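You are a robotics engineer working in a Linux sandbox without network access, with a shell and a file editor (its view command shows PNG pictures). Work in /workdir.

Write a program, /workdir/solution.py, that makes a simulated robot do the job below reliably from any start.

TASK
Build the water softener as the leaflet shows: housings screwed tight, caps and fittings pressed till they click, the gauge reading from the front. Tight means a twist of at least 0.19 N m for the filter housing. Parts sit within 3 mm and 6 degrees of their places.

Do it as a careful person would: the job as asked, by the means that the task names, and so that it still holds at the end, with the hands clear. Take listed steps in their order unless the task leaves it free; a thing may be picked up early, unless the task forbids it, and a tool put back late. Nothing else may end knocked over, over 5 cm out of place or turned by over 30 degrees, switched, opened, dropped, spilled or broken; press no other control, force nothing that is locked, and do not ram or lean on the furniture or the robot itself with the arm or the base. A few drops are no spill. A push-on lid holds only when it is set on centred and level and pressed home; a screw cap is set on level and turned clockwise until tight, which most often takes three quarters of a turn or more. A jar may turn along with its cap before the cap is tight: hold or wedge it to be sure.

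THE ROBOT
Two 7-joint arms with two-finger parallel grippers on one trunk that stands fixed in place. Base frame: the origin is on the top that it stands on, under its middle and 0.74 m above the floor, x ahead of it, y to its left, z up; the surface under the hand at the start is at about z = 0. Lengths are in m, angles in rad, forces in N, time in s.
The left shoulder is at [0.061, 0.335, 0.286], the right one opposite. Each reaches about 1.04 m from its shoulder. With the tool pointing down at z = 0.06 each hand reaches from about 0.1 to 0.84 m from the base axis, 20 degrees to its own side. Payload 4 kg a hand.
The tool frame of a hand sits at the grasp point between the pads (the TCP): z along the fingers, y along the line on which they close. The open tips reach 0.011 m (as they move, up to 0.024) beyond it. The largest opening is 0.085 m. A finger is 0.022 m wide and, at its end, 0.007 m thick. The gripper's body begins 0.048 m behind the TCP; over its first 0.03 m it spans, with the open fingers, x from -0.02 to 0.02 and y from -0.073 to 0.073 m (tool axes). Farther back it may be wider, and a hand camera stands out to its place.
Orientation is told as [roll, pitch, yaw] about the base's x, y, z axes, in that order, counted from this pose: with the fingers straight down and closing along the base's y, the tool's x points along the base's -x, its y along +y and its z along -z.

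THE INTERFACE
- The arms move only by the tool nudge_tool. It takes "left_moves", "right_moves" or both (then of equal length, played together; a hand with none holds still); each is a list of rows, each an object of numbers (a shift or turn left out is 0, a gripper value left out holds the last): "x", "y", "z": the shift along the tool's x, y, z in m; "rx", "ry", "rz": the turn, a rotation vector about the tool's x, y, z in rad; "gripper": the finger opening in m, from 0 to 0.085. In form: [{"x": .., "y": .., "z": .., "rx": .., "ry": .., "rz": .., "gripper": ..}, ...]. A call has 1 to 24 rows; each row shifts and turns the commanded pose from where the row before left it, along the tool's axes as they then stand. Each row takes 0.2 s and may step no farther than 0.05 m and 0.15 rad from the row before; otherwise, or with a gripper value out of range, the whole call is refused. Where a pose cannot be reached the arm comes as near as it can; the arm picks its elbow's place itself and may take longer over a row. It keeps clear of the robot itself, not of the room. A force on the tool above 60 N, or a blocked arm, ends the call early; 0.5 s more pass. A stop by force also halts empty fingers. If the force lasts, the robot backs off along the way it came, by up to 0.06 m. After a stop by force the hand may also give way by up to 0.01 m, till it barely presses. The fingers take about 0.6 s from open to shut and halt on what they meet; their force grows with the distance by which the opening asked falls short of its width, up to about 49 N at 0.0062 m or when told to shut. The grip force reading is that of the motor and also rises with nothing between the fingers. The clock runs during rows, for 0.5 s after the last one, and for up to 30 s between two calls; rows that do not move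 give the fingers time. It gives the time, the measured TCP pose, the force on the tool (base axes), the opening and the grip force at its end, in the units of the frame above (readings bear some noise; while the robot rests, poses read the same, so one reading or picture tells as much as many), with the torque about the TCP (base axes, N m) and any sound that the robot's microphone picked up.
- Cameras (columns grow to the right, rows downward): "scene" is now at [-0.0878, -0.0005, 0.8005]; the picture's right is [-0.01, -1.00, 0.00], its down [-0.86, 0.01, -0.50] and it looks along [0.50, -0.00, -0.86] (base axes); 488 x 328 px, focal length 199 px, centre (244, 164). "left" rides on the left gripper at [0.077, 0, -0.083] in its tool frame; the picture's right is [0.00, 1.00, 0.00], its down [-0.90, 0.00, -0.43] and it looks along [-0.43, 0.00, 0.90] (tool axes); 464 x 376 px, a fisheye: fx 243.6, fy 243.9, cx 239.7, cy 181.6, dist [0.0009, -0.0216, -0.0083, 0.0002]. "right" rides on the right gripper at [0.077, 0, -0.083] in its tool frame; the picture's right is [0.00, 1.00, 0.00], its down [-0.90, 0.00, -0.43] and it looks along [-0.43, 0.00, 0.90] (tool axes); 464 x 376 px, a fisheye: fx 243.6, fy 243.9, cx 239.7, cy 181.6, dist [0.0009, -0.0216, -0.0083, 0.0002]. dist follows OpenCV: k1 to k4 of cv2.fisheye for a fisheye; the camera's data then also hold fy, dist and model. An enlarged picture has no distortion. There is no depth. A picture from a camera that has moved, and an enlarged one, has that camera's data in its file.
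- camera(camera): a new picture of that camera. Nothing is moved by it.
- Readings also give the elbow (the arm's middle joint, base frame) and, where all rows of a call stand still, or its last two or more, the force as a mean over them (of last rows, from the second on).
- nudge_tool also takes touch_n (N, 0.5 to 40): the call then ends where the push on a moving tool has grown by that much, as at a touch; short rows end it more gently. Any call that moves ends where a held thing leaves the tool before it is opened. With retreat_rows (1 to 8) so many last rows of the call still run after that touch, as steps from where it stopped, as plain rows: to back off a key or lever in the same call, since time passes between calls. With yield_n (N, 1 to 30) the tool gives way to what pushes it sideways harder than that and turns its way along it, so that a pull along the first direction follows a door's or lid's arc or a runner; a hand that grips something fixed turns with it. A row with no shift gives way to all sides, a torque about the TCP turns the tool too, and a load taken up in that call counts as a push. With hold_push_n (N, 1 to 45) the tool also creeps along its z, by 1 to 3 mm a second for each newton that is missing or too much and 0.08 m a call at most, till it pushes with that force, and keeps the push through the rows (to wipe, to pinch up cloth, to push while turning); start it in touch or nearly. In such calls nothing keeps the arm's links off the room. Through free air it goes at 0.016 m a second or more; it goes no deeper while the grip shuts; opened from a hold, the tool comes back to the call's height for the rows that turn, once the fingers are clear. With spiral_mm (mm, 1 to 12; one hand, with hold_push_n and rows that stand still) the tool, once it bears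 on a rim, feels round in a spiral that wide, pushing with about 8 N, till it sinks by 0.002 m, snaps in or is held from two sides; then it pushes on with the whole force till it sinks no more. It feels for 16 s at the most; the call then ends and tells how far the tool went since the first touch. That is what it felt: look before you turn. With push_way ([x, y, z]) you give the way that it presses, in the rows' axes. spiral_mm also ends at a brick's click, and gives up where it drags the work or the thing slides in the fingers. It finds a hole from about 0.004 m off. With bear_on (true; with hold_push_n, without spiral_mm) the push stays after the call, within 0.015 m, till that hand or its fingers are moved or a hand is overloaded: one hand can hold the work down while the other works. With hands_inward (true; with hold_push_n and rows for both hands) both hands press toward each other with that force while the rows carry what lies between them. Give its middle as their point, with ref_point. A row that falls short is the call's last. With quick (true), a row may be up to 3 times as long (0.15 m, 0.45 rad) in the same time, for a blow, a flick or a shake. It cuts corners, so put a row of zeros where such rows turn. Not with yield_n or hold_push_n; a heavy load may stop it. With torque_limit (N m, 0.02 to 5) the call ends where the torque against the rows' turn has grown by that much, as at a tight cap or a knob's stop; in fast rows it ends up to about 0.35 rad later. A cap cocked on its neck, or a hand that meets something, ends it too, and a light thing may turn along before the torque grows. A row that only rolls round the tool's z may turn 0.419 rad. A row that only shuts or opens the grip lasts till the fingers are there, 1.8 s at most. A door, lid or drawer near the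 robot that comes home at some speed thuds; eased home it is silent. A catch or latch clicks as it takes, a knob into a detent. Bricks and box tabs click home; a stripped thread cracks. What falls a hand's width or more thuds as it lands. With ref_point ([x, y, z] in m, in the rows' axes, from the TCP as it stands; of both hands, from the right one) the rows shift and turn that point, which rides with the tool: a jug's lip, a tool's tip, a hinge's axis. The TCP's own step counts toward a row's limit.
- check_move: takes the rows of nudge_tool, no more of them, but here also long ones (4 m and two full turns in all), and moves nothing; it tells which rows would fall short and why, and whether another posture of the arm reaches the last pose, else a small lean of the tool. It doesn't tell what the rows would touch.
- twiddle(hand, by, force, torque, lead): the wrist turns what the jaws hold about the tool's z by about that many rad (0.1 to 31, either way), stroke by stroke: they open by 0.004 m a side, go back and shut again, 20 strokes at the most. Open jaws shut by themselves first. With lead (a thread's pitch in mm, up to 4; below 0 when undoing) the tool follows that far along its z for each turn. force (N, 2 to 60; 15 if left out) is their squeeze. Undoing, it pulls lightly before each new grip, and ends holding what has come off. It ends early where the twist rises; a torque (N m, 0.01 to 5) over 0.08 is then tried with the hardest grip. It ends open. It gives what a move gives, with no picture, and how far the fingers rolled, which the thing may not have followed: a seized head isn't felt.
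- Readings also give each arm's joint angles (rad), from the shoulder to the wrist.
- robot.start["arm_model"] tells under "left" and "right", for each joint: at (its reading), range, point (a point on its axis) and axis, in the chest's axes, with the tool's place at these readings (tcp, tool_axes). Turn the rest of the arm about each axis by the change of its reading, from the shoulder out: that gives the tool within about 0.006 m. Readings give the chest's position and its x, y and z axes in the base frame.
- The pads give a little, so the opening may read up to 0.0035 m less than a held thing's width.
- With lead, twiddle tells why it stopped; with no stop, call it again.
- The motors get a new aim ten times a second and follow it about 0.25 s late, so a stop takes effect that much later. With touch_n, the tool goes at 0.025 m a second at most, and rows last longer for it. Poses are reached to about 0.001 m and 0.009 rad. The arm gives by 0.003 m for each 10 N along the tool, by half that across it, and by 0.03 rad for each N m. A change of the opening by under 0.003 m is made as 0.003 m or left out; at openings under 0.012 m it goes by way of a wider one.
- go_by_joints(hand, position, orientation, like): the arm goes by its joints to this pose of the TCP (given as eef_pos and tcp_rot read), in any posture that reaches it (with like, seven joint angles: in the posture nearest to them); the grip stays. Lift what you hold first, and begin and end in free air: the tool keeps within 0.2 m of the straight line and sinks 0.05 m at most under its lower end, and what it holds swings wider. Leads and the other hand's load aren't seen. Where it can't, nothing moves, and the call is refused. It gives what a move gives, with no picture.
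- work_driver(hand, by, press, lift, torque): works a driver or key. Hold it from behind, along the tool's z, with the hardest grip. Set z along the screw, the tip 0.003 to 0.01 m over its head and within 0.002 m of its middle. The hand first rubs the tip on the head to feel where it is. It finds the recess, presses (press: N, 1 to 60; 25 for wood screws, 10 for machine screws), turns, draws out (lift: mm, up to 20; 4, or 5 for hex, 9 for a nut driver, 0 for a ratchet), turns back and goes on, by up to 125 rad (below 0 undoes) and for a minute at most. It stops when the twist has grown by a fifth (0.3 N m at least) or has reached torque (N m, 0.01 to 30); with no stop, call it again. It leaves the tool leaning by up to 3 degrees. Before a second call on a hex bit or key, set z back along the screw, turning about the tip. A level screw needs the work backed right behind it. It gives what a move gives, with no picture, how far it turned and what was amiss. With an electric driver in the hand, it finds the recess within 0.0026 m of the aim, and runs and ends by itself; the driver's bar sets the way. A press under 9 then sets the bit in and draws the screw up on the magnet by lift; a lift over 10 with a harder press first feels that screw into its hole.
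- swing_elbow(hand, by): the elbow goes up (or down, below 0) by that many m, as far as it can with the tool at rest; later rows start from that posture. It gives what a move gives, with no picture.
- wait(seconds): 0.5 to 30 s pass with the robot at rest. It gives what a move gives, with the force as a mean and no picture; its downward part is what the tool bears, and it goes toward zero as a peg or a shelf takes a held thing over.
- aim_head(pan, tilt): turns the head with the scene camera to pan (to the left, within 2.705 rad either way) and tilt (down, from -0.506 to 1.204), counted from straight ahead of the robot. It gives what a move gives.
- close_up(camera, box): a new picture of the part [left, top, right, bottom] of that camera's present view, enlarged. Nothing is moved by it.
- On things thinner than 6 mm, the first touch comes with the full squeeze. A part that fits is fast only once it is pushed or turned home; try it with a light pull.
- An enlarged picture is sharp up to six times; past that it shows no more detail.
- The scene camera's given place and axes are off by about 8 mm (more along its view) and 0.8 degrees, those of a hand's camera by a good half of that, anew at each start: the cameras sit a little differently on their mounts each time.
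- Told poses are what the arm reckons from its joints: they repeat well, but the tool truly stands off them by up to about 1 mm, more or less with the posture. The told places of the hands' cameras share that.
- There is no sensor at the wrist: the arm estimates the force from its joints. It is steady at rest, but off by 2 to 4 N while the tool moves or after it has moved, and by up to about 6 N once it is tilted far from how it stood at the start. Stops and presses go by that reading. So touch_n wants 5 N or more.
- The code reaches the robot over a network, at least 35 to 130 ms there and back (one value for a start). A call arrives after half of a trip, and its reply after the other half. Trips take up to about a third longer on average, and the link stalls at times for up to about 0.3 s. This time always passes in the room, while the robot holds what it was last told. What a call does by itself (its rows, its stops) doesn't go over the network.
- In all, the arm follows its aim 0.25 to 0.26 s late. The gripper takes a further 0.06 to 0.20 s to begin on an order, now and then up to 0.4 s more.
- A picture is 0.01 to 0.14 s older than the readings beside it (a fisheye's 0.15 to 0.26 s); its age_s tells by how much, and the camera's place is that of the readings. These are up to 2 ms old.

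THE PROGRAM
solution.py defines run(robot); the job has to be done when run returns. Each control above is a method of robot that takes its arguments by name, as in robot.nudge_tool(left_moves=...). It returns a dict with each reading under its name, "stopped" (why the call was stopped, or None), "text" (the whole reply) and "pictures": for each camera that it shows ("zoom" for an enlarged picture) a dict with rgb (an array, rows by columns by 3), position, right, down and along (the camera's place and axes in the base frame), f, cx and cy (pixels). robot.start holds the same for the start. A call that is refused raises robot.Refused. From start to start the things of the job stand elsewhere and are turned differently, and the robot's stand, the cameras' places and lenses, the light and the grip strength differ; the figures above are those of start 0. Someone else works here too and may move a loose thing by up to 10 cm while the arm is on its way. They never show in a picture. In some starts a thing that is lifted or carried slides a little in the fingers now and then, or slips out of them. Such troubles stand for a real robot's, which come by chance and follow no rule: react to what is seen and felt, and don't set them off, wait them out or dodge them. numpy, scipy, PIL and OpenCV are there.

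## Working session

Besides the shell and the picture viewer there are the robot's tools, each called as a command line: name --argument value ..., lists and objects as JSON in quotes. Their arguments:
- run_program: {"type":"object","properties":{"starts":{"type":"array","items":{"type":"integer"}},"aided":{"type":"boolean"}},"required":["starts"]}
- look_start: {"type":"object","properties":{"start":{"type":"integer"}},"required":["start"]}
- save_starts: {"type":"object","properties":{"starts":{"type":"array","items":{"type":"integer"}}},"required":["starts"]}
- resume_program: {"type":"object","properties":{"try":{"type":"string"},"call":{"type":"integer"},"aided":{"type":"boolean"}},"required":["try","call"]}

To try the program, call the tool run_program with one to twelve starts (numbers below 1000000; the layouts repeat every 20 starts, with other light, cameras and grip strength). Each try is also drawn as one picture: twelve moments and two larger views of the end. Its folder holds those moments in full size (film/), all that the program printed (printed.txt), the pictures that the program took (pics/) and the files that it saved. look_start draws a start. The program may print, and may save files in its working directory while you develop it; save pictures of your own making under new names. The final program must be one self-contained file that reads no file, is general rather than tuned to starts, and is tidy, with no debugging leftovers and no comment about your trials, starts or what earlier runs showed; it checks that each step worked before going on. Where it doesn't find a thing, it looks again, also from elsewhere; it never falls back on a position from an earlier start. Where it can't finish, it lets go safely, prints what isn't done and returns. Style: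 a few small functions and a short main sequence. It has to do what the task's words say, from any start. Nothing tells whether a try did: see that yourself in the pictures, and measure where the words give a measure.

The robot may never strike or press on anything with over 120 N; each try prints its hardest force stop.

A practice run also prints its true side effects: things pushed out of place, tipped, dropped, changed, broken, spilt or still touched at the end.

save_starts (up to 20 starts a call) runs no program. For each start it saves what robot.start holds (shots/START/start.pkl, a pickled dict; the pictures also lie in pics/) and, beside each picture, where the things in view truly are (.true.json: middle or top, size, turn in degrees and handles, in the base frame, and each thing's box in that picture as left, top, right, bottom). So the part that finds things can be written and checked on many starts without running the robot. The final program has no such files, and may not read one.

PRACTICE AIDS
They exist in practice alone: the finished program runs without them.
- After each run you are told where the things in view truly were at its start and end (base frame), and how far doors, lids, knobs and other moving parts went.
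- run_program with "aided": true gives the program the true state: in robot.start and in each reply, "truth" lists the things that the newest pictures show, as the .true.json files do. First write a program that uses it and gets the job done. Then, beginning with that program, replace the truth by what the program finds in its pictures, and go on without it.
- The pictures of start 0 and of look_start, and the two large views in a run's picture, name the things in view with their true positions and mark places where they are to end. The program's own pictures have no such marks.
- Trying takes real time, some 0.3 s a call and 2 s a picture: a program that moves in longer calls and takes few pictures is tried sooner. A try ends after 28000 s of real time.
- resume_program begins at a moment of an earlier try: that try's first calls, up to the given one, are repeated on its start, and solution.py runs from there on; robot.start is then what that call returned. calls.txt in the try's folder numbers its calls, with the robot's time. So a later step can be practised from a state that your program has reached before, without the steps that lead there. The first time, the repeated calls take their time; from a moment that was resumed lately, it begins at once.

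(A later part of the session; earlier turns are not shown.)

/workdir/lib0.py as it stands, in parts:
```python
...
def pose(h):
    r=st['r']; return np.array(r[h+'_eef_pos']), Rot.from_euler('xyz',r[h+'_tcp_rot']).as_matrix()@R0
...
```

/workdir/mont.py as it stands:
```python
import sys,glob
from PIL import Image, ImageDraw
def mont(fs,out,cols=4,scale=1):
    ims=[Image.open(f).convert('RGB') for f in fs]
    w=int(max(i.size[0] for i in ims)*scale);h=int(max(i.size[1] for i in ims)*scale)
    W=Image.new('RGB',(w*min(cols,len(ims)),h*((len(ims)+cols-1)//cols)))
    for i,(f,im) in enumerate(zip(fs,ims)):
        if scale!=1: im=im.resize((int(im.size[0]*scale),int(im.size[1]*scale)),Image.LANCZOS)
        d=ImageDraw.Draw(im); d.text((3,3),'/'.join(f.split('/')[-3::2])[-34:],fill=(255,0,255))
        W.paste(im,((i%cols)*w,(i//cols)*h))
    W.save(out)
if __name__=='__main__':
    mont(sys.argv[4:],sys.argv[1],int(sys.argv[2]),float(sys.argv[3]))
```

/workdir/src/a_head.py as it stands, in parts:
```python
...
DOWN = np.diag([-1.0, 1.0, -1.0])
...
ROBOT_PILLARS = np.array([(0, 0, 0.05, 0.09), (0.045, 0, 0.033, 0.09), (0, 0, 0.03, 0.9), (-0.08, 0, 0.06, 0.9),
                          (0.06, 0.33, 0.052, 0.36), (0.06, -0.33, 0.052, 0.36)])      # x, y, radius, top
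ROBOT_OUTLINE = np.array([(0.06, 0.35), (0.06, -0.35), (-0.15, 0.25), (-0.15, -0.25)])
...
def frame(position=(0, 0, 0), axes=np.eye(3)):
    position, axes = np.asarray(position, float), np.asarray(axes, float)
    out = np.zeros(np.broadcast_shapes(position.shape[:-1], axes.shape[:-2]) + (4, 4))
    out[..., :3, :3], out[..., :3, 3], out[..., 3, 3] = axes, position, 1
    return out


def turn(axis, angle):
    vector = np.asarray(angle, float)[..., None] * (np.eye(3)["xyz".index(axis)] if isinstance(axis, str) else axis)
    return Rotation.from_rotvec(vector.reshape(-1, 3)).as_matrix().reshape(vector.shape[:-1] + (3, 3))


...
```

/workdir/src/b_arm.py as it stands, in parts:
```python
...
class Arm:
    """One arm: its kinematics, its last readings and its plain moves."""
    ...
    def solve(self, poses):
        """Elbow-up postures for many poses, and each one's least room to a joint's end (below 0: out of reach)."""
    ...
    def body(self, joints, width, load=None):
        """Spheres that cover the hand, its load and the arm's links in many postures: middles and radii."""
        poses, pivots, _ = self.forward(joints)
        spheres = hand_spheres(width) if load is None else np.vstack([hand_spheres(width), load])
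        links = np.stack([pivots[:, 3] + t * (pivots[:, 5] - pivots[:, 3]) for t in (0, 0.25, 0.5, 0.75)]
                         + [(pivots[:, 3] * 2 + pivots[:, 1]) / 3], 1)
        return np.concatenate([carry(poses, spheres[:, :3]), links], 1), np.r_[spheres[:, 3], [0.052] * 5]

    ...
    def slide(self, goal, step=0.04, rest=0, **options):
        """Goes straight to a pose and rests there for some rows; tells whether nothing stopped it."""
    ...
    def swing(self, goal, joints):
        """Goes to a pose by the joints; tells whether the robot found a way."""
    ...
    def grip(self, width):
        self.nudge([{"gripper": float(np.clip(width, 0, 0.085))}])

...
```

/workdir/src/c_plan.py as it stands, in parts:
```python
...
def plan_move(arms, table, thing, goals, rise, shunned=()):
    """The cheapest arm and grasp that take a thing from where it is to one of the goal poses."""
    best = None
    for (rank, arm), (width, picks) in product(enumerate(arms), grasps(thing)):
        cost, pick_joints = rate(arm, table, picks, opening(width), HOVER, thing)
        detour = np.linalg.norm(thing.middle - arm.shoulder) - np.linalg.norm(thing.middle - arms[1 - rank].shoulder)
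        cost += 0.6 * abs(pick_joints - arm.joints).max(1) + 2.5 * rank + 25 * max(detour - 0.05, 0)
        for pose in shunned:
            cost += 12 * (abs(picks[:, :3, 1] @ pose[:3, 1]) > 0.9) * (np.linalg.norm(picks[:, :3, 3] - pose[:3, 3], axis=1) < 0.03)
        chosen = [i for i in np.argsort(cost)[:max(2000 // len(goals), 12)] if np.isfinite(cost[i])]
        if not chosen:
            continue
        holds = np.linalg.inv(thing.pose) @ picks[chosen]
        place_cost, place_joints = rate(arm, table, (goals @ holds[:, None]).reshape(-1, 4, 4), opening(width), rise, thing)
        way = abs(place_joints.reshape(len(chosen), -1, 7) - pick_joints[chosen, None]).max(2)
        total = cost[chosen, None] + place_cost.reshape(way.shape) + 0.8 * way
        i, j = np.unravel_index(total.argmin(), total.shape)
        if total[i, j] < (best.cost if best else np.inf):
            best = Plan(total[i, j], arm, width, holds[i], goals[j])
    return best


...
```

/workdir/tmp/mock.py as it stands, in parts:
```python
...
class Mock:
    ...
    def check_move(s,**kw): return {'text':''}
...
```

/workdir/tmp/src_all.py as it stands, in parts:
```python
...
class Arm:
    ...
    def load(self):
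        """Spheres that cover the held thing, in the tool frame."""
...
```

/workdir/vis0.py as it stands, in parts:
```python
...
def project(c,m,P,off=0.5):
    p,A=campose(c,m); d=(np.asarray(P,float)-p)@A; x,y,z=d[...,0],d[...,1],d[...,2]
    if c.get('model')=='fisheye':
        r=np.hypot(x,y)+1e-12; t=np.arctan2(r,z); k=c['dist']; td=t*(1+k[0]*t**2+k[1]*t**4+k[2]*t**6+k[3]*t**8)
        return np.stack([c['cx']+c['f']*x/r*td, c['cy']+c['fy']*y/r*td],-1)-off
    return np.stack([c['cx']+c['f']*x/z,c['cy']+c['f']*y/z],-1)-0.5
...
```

```bash
cd /workdir && for s in 26 35; do tail -9 runs/018_start$s/trace.txt | cut -c1-420; echo; done; python - <<'E'
import pickle,numpy as np
L=pickle.load(open('runs/018_start33/log.pkl','rb'))
for l in L[:26]:
    r=[t['centre'] for t in l['truth'] if 'ring' in t['name'] and t['centre'][1]<0.42]
    print(l['n'],l['tag'],l['cam'],l['read']['time'],l['read']['left_eef_pos'],r)
E
```

```text
119   picture 48 snap left 
120   picture 49 snap left [175, 147, 301, 273]
121   check reaches every row is in reach
pressure gauge left True [0.0449 0.0024] [ 1.37   1.211 -0.016  0.578  0.068  1.21  -0.344]
122 129.5 L slide<travel  [0.2196, -0.3979, 0.0796] [0.0, 0.152, 2.093] F [-0.2, 1.5, -0.8] Mz -0.14 w 0.0464 0.0   
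  REFUSED swing<travel left {'position': [0.137, -0.217, 0.096], 'orientation': [0.0, 0.0, -3.037], 'like': [1.431, 0.776, 0.0, 1.405, -0.0, 0.961, -1.536]} it found no way there; nothing moved
123 131.2 L swing<travel {'like': [1.39, 1.09, -0.01, 0.77, 0.05, 1.18, -0.64], 'got': [1.39, 1.09, -0.01, 0.77, 0.05, 1.18, -0.64]} [0.1968, -0.3645, 0.085] [0.033, 0.11, 2.377] F [0.6, 0.0, -1.0] Mz -0.12 w 0.0464 0.0   
  REFUSED swing<travel left {'position': [0.176, -0.323, 0.089], 'orientation': [0.044, 0.061, 2.663], 'like': [1.401, 0.986, -0.008, 0.978, 0.033, 1.106, -0.939]} it found no way there; nothing moved
real 122.62781953811646 cpu 2.33074439

132   check reaches every row is in reach
inlet nipple right True [0.0447 0.0028] [ 1.091  0.737 -0.042  2.379 -0.183  0.771 -0.047]
133 146.5 R swing<travel<make_room {'like': [2.62, -0.07, 0.0, 1.95, 0.0, 1.26, 0.52], 'got': [2.54, -0.07, -0.06, 1.95, -0.01, 1.26, 0.54]} [-0.1737, -0.1958, 0.3004] [0.0, 0.003, 0.002] F [0.1, 0.2, 0.0] Mz -0.02 w 0.0573 0.0   
  REFUSED swing<travel left {'position': [0.192, -0.226, 0.16], 'orientation': [0.0, 0.0, 0.489], 'like': [1.338, 0.739, 0.0, 1.247, 0.0, 1.156, 1.315]} it found no way there; nothing moved
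134 148.2 L swing<travel {'like': [0.72, 0.29, 0.0, 1.61, -0.0, 1.24, 0.73], 'got': [0.7, 0.29, -0.03, 1.61, 0.01, 1.24, 0.72]} [0.3721, 0.0514, 0.278] [-0.002, 0.0, 1.688] F [0.2, -0.4, -0.2] Mz -0.08 w 0.0403 0.1   
135 149.7 L swing<travel {'like': [0.93, 0.44, 0.0, 1.49, -0.0, 1.21, 0.92], 'got': [0.91, 0.44, -0.03, 1.48, 0.01, 1.22, 0.91]} [0.3426, -0.0505, 0.2472] [0.003, 0.0, 1.293] F [1.0, 0.7, -1.1] Mz -0.02 w 0.0403 0.0   
136 151.1 L swing<travel {'like': [1.13, 0.59, 0.0, 1.37, -0.0, 1.19, 1.12], 'got': [1.14, 0.59, 0.0, 1.36, 0.0, 1.19, 1.12]} [0.281, -0.1461, 0.2069] [0.005, -0.003, 0.89] F [-0.5, -0.6, 0.4] Mz -0.23 w 0.0403 0.1   
  REFUSED swing<travel left {'position': [0.192, -0.226, 0.16], 'orientation': [0.0, 0.0, 0.489], 'like': [1.338, 0.739, 0.0, 1.247, 0.0, 1.156, 1.315]} it found no way there; nothing moved
real 138.51643109321594 cpu 2.377636129

1 tile scene 0.0 [0.4733, 0.4229, 0.2599] [[0.315, 0.365, 0.009]]
2 tile scene 0.0 [0.4733, 0.4229, 0.2599] [[0.315, 0.365, 0.009]]
3 tile scene 0.0 [0.4733, 0.4229, 0.2599] [[0.315, 0.365, 0.009]]
4 tile scene 0.0 [0.4733, 0.4229, 0.2599] [[0.315, 0.365, 0.009]]
5 tile scene 0.0 [0.4733, 0.4229, 0.2599] [[0.315, 0.365, 0.009]]
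6 tile scene 0.0 [0.4733, 0.4229, 0.2599] [[0.315, 0.365, 0.009]]
11 calib right 5.8 [0.473, 0.4232, 0.2999] [[0.315, 0.365, 0.009]]
14 calib right 12.5 [0.4731, 0.4232, 0.2999] [[0.315, 0.365, 0.009]]
17 calib right 19.2 [0.4731, 0.4232, 0.2999] [[0.315, 0.365, 0.009]]
21 calib left 26.7 [0.3717, 0.0752, 0.1803] [[0.315, 0.365, 0.009]]
24 calib left 33.4 [0.372, 0.0753, 0.1796] [[0.315, 0.365, 0.009]]
27 calib left 40.1 [0.3716, 0.0753, 0.1803] [[0.315, 0.365, 0.009]]
30 over right 43.4 [0.3717, 0.0752, 0.1803] [[0.315, 0.365, 0.009]]
31 overzoom right 43.4 [0.3717, 0.0752, 0.1803] [[0.315, 0.365, 0.009]]
34 over right 47.7 [0.3716, 0.0753, 0.1803] [[0.315, 0.365, 0.009]]
35 overzoom right 47.7 [0.3716, 0.0753, 0.1803] [[0.315, 0.365, 0.009]]
38 over left 52.3 [0.4185, 0.3967, 0.2999] [[0.315, 0.365, 0.009]]
39 overzoom left 52.3 [0.4185, 0.3967, 0.2999] [[0.315, 0.365, 0.009]]
43 wide sealing ring left 57.9 [0.3155, 0.3646, 0.1003] [[0.315, 0.365, 0.009]]
44 zoom sealing ring left 57.9 [0.3155, 0.3646, 0.1003] [[0.315, 0.365, 0.009]]
46 low wide sealing ring left 59.5 [0.3156, 0.3638, 0.0564] [[0.342, 0.38, 0.009]]
47 low zoom sealing ring left 59.5 [0.3156, 0.3638, 0.0564] [[0.342, 0.38, 0.009]]
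52 wide cartridge cap left 63.7 [0.3768, 0.3654, 0.1021] [[0.342, 0.38, 0.009]]
53 zoom cartridge cap left 63.7 [0.3768, 0.3654, 0.1021] [[0.342, 0.38, 0.009]]
55 low wide cartridge cap left 65.4 [0.3763, 0.3652, 0.0567] [[0.342, 0.38, 0.009]]
56 low zoom cartridge cap left 65.4 [0.3763, 0.3652, 0.0567] [[0.342, 0.38, 0.009]]
```

```bash
cd /workdir && grep -h "make_room" runs/018_start26/trace.txt | tail -1 | cut -c1-260; cat > src/x_probe.py <<'E'
def run(robot):
    R,L=Arm(robot,'right'),Arm(robot,'left')
    def to(arm,p,yaw):
        T=frame(p,turn('z',yaw)@DOWN); q,room=arm.solve(T[None]); return T,q[0],room[0]
    def clear(arm,T):
        pts,r=arm.body(arm.solve(T[None])[0],arm.width); pts=pts[0]
        c=np.maximum(cdist(pts[:,:2],ROBOT_PILLARS[:,:2])-ROBOT_PILLARS[:,2],pts[:,2:]-ROBOT_PILLARS[:,3])-r[:,None]
        i,j=np.unravel_index(c.argmin(),c.shape); return round(float(c.min()),3),int(i),int(j)
    L.grip(0.04); R.grip(0.04)
    T,q,_=to(R,(0.25,-0.6,0.33),0); R.swing(T,q)
    def probe(arm,centre,a,yaw,z):
        d=np.array([np.cos(a),np.sin(a),0]); c=np.array([*centre,z])
        T,q,room=to(arm,c+0.23*d,yaw)
        if room<0 or not arm.swing(T,q): print(arm.side,centre,a,yaw,'start refused',room); return
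        rows=arm.rows(to(arm,c+0.0501*d,yaw)[0],0.0075); r=robot.check_move(**{arm.side+'_moves':rows[:24]}); txt=r['text'][:230]
        last=None
        for s in np.arange(0.22,0.05,-0.01):
            T,q,room=to(arm,c+s*d,yaw)
            if room<0 or clear(arm,T)[0]<-0.005 or not arm.swing(T,q): break
            last=round(s,2),clear(arm,T)
        print(arm.side,centre,'dir',a,'yaw',round(yaw,2),'z',z,'last ok',last,'room',round(room,2),'|',txt)
        arm.slide(to(arm,c+0.23*d,yaw)[0])
    for yaw in (0.7,0.7+1.57,0.7+3.14):
        probe(L,(0.06,-0.33),0.7,yaw,0.08)
    for yaw in (0,1.57,3.14): probe(L,(0,0),0.3,yaw,0.08)
    probe(L,(0,0),0.3,0,0.25)
    for yaw in (-0.7,2.44): probe(L,(0.06,0.33),-0.7,yaw,0.08)
E
cat src/a_head.py src/b_arm.py src/c_plan.py src/x_probe.py src/z_dev.py > solution.py
```

```text
109 114.0 R swing<travel<make_room {'like': [2.62, -0.07, 0.0, 1.95, 0.0, 1.26, 0.52], 'got': [2.45, -0.07, -0.16, 1.95, -0.01, 1.26, 0.54]} [-0.1734, -0.1953, 0.2996] [0.0, -0.004, 0.002] F [0.2, -0.7, 0.8] Mz 0.0 w 0.0403 0.0   
```

run_program --starts '[33]' --aided true

```text
start 33: the program ran to its end; ended at 162 s after 104 calls; force stops 0; side effects: none; picture: runs/019_start33/film.png
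truly, at the start (base frame, m): softener base middle [0.372, 0.075, 0.043], turned 142.0 degrees; sealing ring middle [0.315, 0.365, 0.009], turned -90.0 degrees; sediment cartridge middle [0.445, 0.365, 0.041], turned -90.0 degrees; sealing ring middle [0.315, 0.44, 0.009], turned -90.0 degrees; resin cartridge middle [0.445, 0.44, 0.041], turned -90.0 degrees; sealing ring middle [0.315, 0.515, 0.009], turned -90.0 degrees; carbon cartridge middle [0.445, 0.515, 0.041], turned -90.0 degrees; cartridge cap middle [0.377, 0.365, 0.011], turned -90.0 degrees; filter housing middle [0.426, -0.202, 0.06], turned -92.0 degrees; cartridge cap middle [0.377, 0.44, 0.011], turned -90.0 degrees; filter housing middle [0.433, -0.295, 0.06], turned -92.0 degrees; cartridge cap middle [0.377, 0.515, 0.011], turned -90.0 degrees; filter housing middle [0.52, -0.231, 0.06], turned -92.0 degrees; inlet nipple middle [0.222, -0.119, 0.009], turned 92.0 degrees; outlet nipple middle [0.175, -0.068, 0.009], turned -89.0 degrees; pressure gauge middle [0.332, -0.299, 0.015], turned -92.0 degrees
truly, at the end (base frame, m): softener base middle [0.372, 0.075, 0.043], turned 142.0 degrees; sealing ring middle [0.315, 0.365, 0.009], turned -90.0 degrees; sediment cartridge middle [0.445, 0.365, 0.041], turned -90.0 degrees; sealing ring middle [0.315, 0.44, 0.009], turned -90.0 degrees; resin cartridge middle [0.445, 0.44, 0.041], turned -90.0 degrees; sealing ring middle [0.315, 0.515, 0.009], turned -90.0 degrees; carbon cartridge middle [0.445, 0.515, 0.041], turned -90.0 degrees; cartridge cap middle [0.377, 0.365, 0.011], turned -90.0 degrees; filter housing middle [0.426, -0.202, 0.06], turned -92.0 degrees; cartridge cap middle [0.377, 0.44, 0.011], turned -90.0 degrees; filter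 housing middle [0.433, -0.295, 0.06], turned -92.0 degrees; cartridge cap middle [0.377, 0.515, 0.011], turned -90.0 degrees; filter housing middle [0.52, -0.231, 0.06], turned -92.0 degrees; inlet nipple middle [0.222, -0.119, 0.009], turned 92.0 degrees; outlet nipple middle [0.175, -0.068, 0.009], turned -89.0 degrees; pressure gauge middle [0.332, -0.299, 0.015], turned -92.0 degrees
 (0.06, -0.33) dir 0.7 yaw 0.7 z 0.08 last ok (np.float64(0.16), (0.007, 36, 5)) room 1.02 | left hand would fall short: row 11, 12, 13, 14, 15, 16, 17, 18, 19, 20, 21, 22, 23, 24 (row 11: the arm would meet the robot's body; short by 0.006 m and 0.0 rad; no clear posture reaches the last pose from here)
left (0.06, -0.33) dir 0.7 yaw 2.27 z 0.08 last ok (np.float64(0.13), (0.004, 14, 5)) room 0.95 | left hand would fall short: row 15, 16, 17, 18, 19, 20, 21, 22, 23, 24 (row 15: the arm would meet the robot's body; short by 0.006 m and 0.0 rad; no clear posture reaches the last pose from here)
left (0.06, -0.33) dir 0.7 yaw 3.84 z 0.08 last ok (np.float64(0.11), (0.011, 38, 5)) room 0.76 | left hand would fall short: row 17, 18, 19, 20, 21, 22, 23, 24 (row 17: the arm would meet the other arm; short by 0.007 m and 0.0 rad; no clear posture reaches the last pose from here)
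left (0, 0) dir 0.3 yaw 0 z 0.08 last ok (np.float64(0.13), (-0.005, 34, 2)) room 0.24 | left hand would fall short: row 19, 20, 21, 22, 23, 24 (row 19: the arm would meet the robot's body; short by 0.005 m and 0.0 rad; no clear posture reaches the last pose from here; it does with the tool turned by [-0.192, 0.192, 0
left (0, 0) dir 0.3 yaw 1.57 z 0.08 last ok (np.float64(0.11), (-0.002, 12, 1)) room 0.24 | left hand would fall short: row 22, 23, 24 (row 22: the arm would meet the robot's body; short by 0.008 m and 0.0 rad; no clear posture reaches the last pose from here)
left (0, 0) dir 0.3 yaw 3.14 z 0.08 last ok (np.float64(0.1), (0.002, 12, 1)) room 0.25 | left hand would fall short: row 24 (row 24: the arm would meet the robot's body; short by 0.008 m and 0.0 rad; no clear posture reaches the last pose from here; it does with the tool turned by [-0.262, 0.0, 0.0] rad about the base
left (0, 0) dir 0.3 yaw 0 z 0.25 last ok (np.float64(0.13), (-0.005, 34, 2)) room 0.53 | left hand would fall short: row 24 (row 24: the arm would meet the robot's body; short by 0.005 m and 0.0 rad; no clear posture reaches the last pose from here; it does with the tool turned by [-0.262, 0.0, 0.0] rad about the base
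left (0.06, 0.33) -0.7 -0.7 start refused -0.23696214172046667
left (0.06, 0.33) dir -0.7 yaw 2.44 z 0.08 last ok (np.float64(0.22), (0.092, 45, 4)) room -0.03 | left hand would fall short: row 3, 4, 5, 6, 7, 8, 9, 10, 11, 12, 13, 14, 15, 16, 17, 18, 19, 20, 21, 22, 23, 24 (row 3: joint 4 at its end (1 is at the shoulder); short by 0.006 m and 0.0 rad; no clear posture reaches the last pos
```

```bash
cd /workdir && python - <<'E'
s=open('src/a_head.py').read()
s=s.replace("(0.06, 0.33, 0.052, 0.36), (0.06, -0.33, 0.052, 0.36)","(0.06, 0.33, 0.058, 0.36), (0.06, -0.33, 0.058, 0.36)")
open('src/a_head.py','w').write(s)
s=open('src/c_plan.py').read()
s=s.replace("""            cost += 12 * (abs(picks[:, :3, 1] @ pose[:3, 1]) > 0.9) * (np.linalg.norm(picks[:, :3, 3] - pose[:3, 3], axis=1) < 0.03)
""","""            alike = np.sum(picks[:, :3, :3] * pose[:3, :3], axis=1)
            cost += 8 * (1.0 * (abs(alike[:, 1]) > 0.9) + (alike.min(1) > 0.93)) * (np.linalg.norm(thing.middle - pose[:3, 3]) < 0.06)
""")
open('src/c_plan.py','w').write(s)
E
cat > tmp/data.py <<'E'
import pickle,glob,cv2,numpy as np,sys
sys.path.insert(0,'/workdir'); sys.path.insert(0,'/workdir/tmp')
np.set_printoptions(precision=2,suppress=True,linewidth=170)
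def log(run):
    L=pickle.load(open(f'/workdir/runs/{run}/log.pkl','rb'))
    for l in L: l['pic']['rgb']=cv2.imdecode(l['pic']['rgb'],1); l['run']=run; l.setdefault('tag','')
    return L
def runs(*pats): return [f.split('/')[-2] for p in pats for f in sorted(glob.glob(f'/workdir/runs/{p}/log.pkl'))]
E
python mont.py tmp/a.png 4 0.85 $(python - <<'E'
import glob,pickle
for s in (23,27,31,35):
    L=pickle.load(open(f'/workdir/runs/018_start{s}/log.pkl','rb'))
    for l in [l for l in L if l['tag']=='over'][:1]+[l for l in L if l['tag']=='overzoom'][:1]+[l for l in L if l['tag']=='over'][-1:]+[l for l in L if l['tag']=='overzoom'][-1:]:
        print(glob.glob(f"/workdir/runs/018_start{s}/pics/{l['n']:03d}_*.png")[0])
E
)
```

```text
Traceback (most recent call last):
  File "<stdin>", line 5, in <module>
IndexError: list index out of range
Traceback (most recent call last):
  File "/workdir/mont.py", line 13, in <module>
    mont(sys.argv[4:],sys.argv[1],int(sys.argv[2]),float(sys.argv[3]))
    ~~~~^^^^^^^^^^^^^^^^^^^^^^^^^^^^^^^^^^^^^^^^^^^^^^^^^^^^^^^^^^^^^^
  File "/workdir/mont.py", line 5, in mont
    w=int(max(i.size[0] for i in ims)*scale);h=int(max(i.size[1] for i in ims)*scale)
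          ~~~^^^^^^^^^^^^^^^^^^^^^^^^
ValueError: max() iterable argument is empty
```

View /workdir/tmp/a.png

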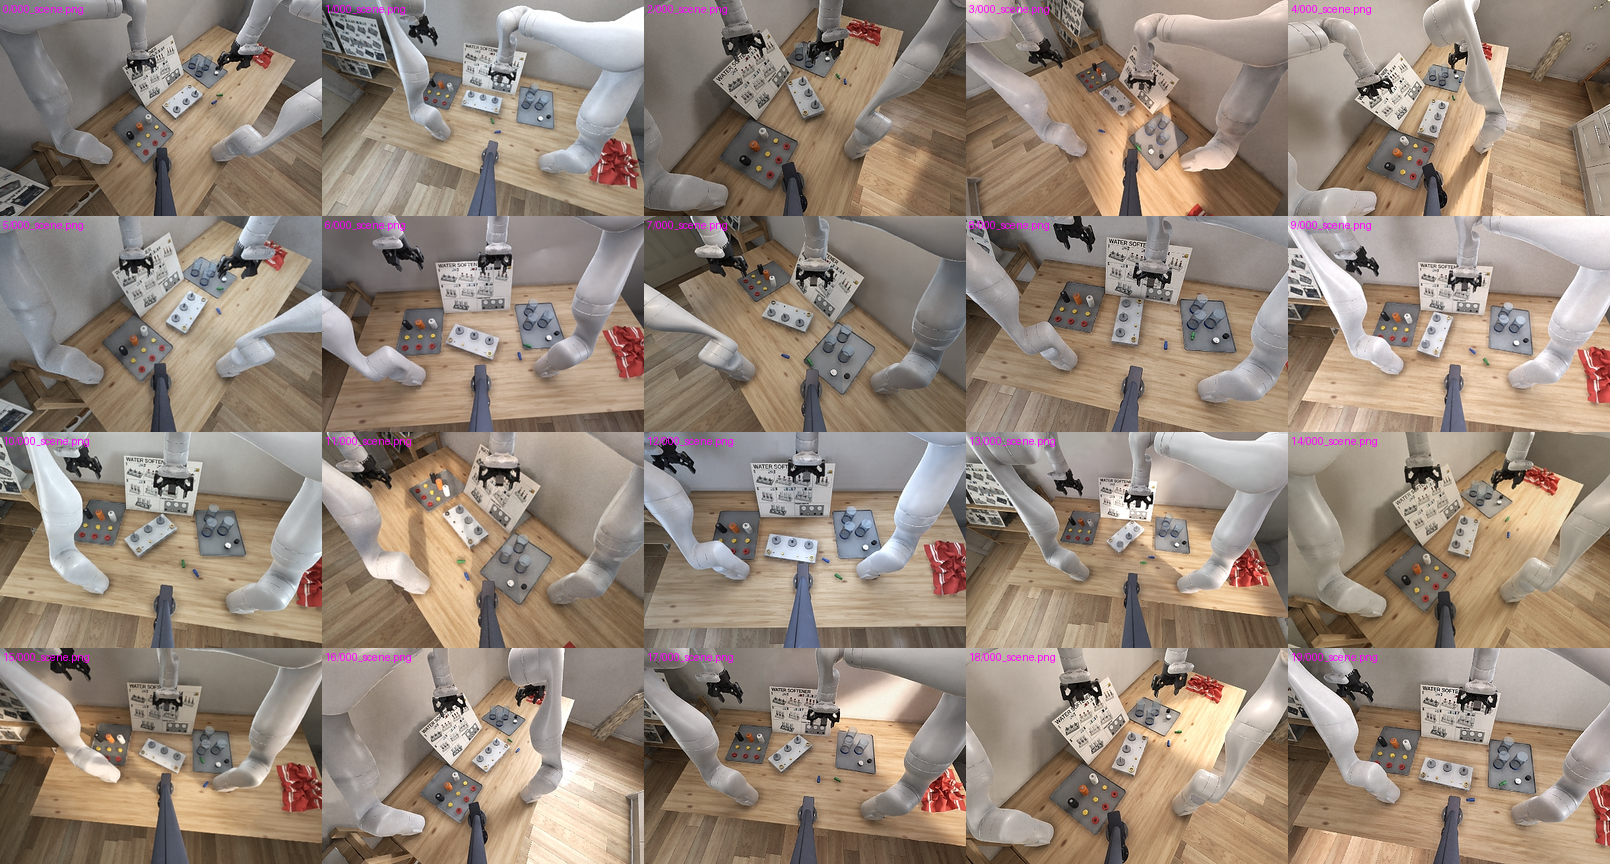

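```bash
cd /workdir && cat >> tmp/data.py <<'E'
def sheet(ims,cols,scale=1,out='/workdir/tmp/a.png'):
    ims=[cv2.resize(i,None,fx=scale,fy=scale,interpolation=cv2.INTER_AREA if scale<1 else cv2.INTER_CUBIC) for i in ims]
    h=max(i.shape[0] for i in ims);w=max(i.shape[1] for i in ims); W=np.zeros((h*((len(ims)+cols-1)//cols),w*min(cols,len(ims)),3),np.uint8)
    for k,i in enumerate(ims): W[(k//cols)*h:(k//cols)*h+i.shape[0],(k%cols)*w:(k%cols)*w+i.shape[1]]=i
    cv2.imwrite(out,W[:,:,::-1])
E
cd tmp && python - <<'E'
from data import *
ims=[]
for s in (23,31,35):
    L=log(f'018_start{s}'); o=[l for l in L if l['tag'].startswith('over')]
    ims+=[l['pic']['rgb'] for l in o[:2]+o[-2:]]
sheet(ims,4,0.85)
E
```

```text
(no output)
```

View /workdir/tmp/a.png

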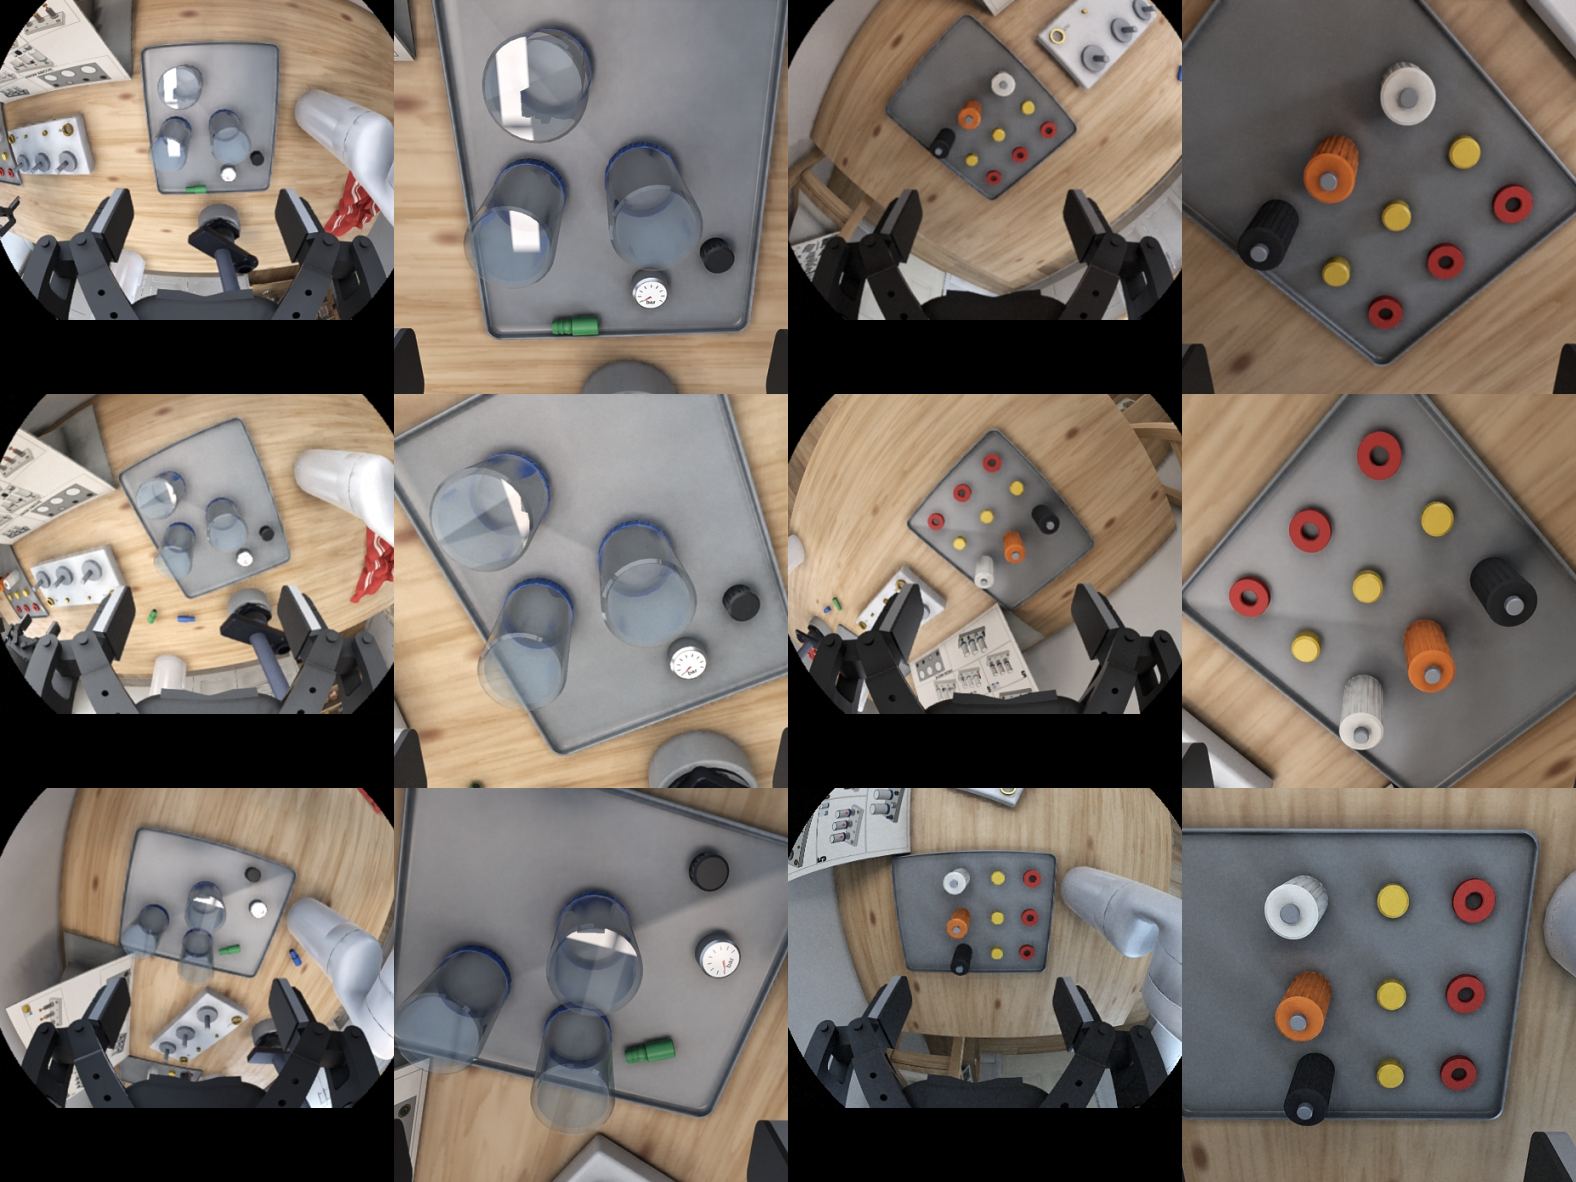

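```bash
cd /workdir/tmp && cat > col.py <<'E'
from data import *
import vis0
S={}
for run in runs('017_*','018_*'):
    for l in log(run):
        if not l['tag'].startswith(('zoom','tile')): continue
        c=l['pic']; L=np.log(cv2.GaussianBlur(c['rgb'].astype(np.float32),(0,0),1)+10); a=L[...,0]-L[...,1]; b=L[...,1]-L[...,2]; lum=L.mean(2)
        if l['tag']=='tile': continue
        name=l['tag'][5:]; ts=[t for t in l['truth'] if t['name']==name]
        if not ts: continue
        t=min(ts,key=lambda t:np.linalg.norm(np.array(t['centre'])-c['position']-0.2*c['along']))
        u,v=vis0.project(c,np.zeros(6),np.array(t['centre'])); r=t['size'][0]*0.75*c['f']/np.linalg.norm(t['centre']-c['position'])
        yy,xx=np.mgrid[:lum.shape[0],:lum.shape[1]]; m=np.hypot(xx-u,yy-v)<r
        X=np.stack([a[m],b[m],lum[m]],1).astype(np.float32)
        _,lab,C=cv2.kmeans(X,3,None,(3,20,0.01),3,cv2.KMEANS_PP_CENTERS)
        key={'seal':C[:,0],'cart':C[:,1],'sedi':C[:,2],'resi':C[:,0]+C[:,1],'carb':-C[:,2],'blen':-C[:,2],'pres':C[:,2],'inle':-C[:,1]-C[:,0],'outl':-C[:,0],'filt':-C[:,1]}[name[:4]]
        o=np.argsort(-key); S.setdefault(name,[]).append(C[o].ravel())
for k,v in S.items():
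    v=np.array(v); print(k,len(v)); print('   min',v.min(0),'\n   med',np.median(v,0),'\n   max',v.max(0))
E
python col.py
```

```text
sealing ring 14
   min [-0.12 -0.13  4.16 -0.12 -0.13  3.45 -0.12 -0.13  4.39] 
   med [ 0.99  0.07  4.34  0.63  0.05  3.69  0.04 -0.    4.5 ] 
   max [1.1  0.14 4.95 0.79 0.08 4.87 0.14 0.06 4.92]
cartridge cap 14
   min [ 0.11  0.74  4.64  0.09  0.19  3.98 -0.07 -0.06  4.37] 
   med [0.17 0.82 4.82 0.18 0.56 4.25 0.03 0.04 4.59] 
   max [0.24 0.89 5.07 0.27 0.7  4.46 0.1  0.13 4.85]
sediment cartridge 14
   min [-0.05 -0.04  4.87 -0.09 -0.09  4.5  -0.11 -0.12  4.14] 
   med [0.03 0.04 5.12 0.03 0.03 4.79 0.03 0.02 4.44] 
   max [0.08 0.08 5.39 0.07 0.07 4.96 0.19 0.11 4.67]
resin cartridge 14
   min [ 0.52  0.57  4.22  0.05  0.02  3.85 -0.01 -0.04  4.02] 
   med [0.6  0.63 4.48 0.56 0.58 4.13 0.05 0.02 4.58] 
   max [0.66 0.67 4.68 0.67 0.63 4.95 0.11 0.09 4.82]
carbon cartridge 14
   min [-0.07 -0.09  3.07 -0.07 -0.1   3.58 -0.03 -0.04  4.39] 
   med [ 0.01 -0.01  3.42  0.02 -0.02  3.83  0.03  0.01  4.58] 
   max [0.08 0.05 3.81 0.06 0.07 4.38 0.05 0.08 4.88]
filter housing 10
   min [-0.17 -0.31  4.16 -0.07 -0.08  4.46 -0.5  -0.04  4.61] 
   med [-0.09 -0.17  4.45 -0.04 -0.06  4.79 -0.02 -0.    4.99] 
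   max [-0.02 -0.08  4.8   0.03  0.01  5.11  0.04  0.32  5.15]
pressure gauge 10
   min [-0.03 -0.04  5.13 -0.05 -0.07  4.5  -0.08 -0.1   4.08] 
   med [ 0.   -0.    5.4  -0.   -0.01  4.9  -0.01 -0.02  4.43] 
   max [0.04 0.03 5.56 0.05 0.04 5.11 0.06 0.05 4.76]
inlet nipple 9
   min [-0.47 -0.56  4.1  -0.34 -0.51  3.36  0.05  0.12  4.18] 
   med [-0.39 -0.53  4.62 -0.19 -0.34  4.28  0.15  0.15  4.84] 
   max [-0.32 -0.47  4.81  0.15  0.14  4.82  0.21  0.21  5.13]
outlet nipple 8
   min [-0.67  0.4   3.92 -0.63  0.06  3.55 -0.1  -0.03  4.39] 
   med [-0.57  0.45  4.48 -0.33  0.4   4.29  0.09  0.24  4.82] 
   max [-0.5   0.51  4.72  0.08  0.48  4.77  0.14  0.3   5.06]
blending knob 3
   min [-0.13 -0.15  3.43 -0.08 -0.11  3.88 -0.09 -0.1   4.51] 
   med [-0.04 -0.04  3.64 -0.01 -0.03  4.24 -0.04 -0.03  4.72] 
   max [ 0.01 -0.01  3.72  0.03  0.    4.26  0.   -0.01  4.88]
```

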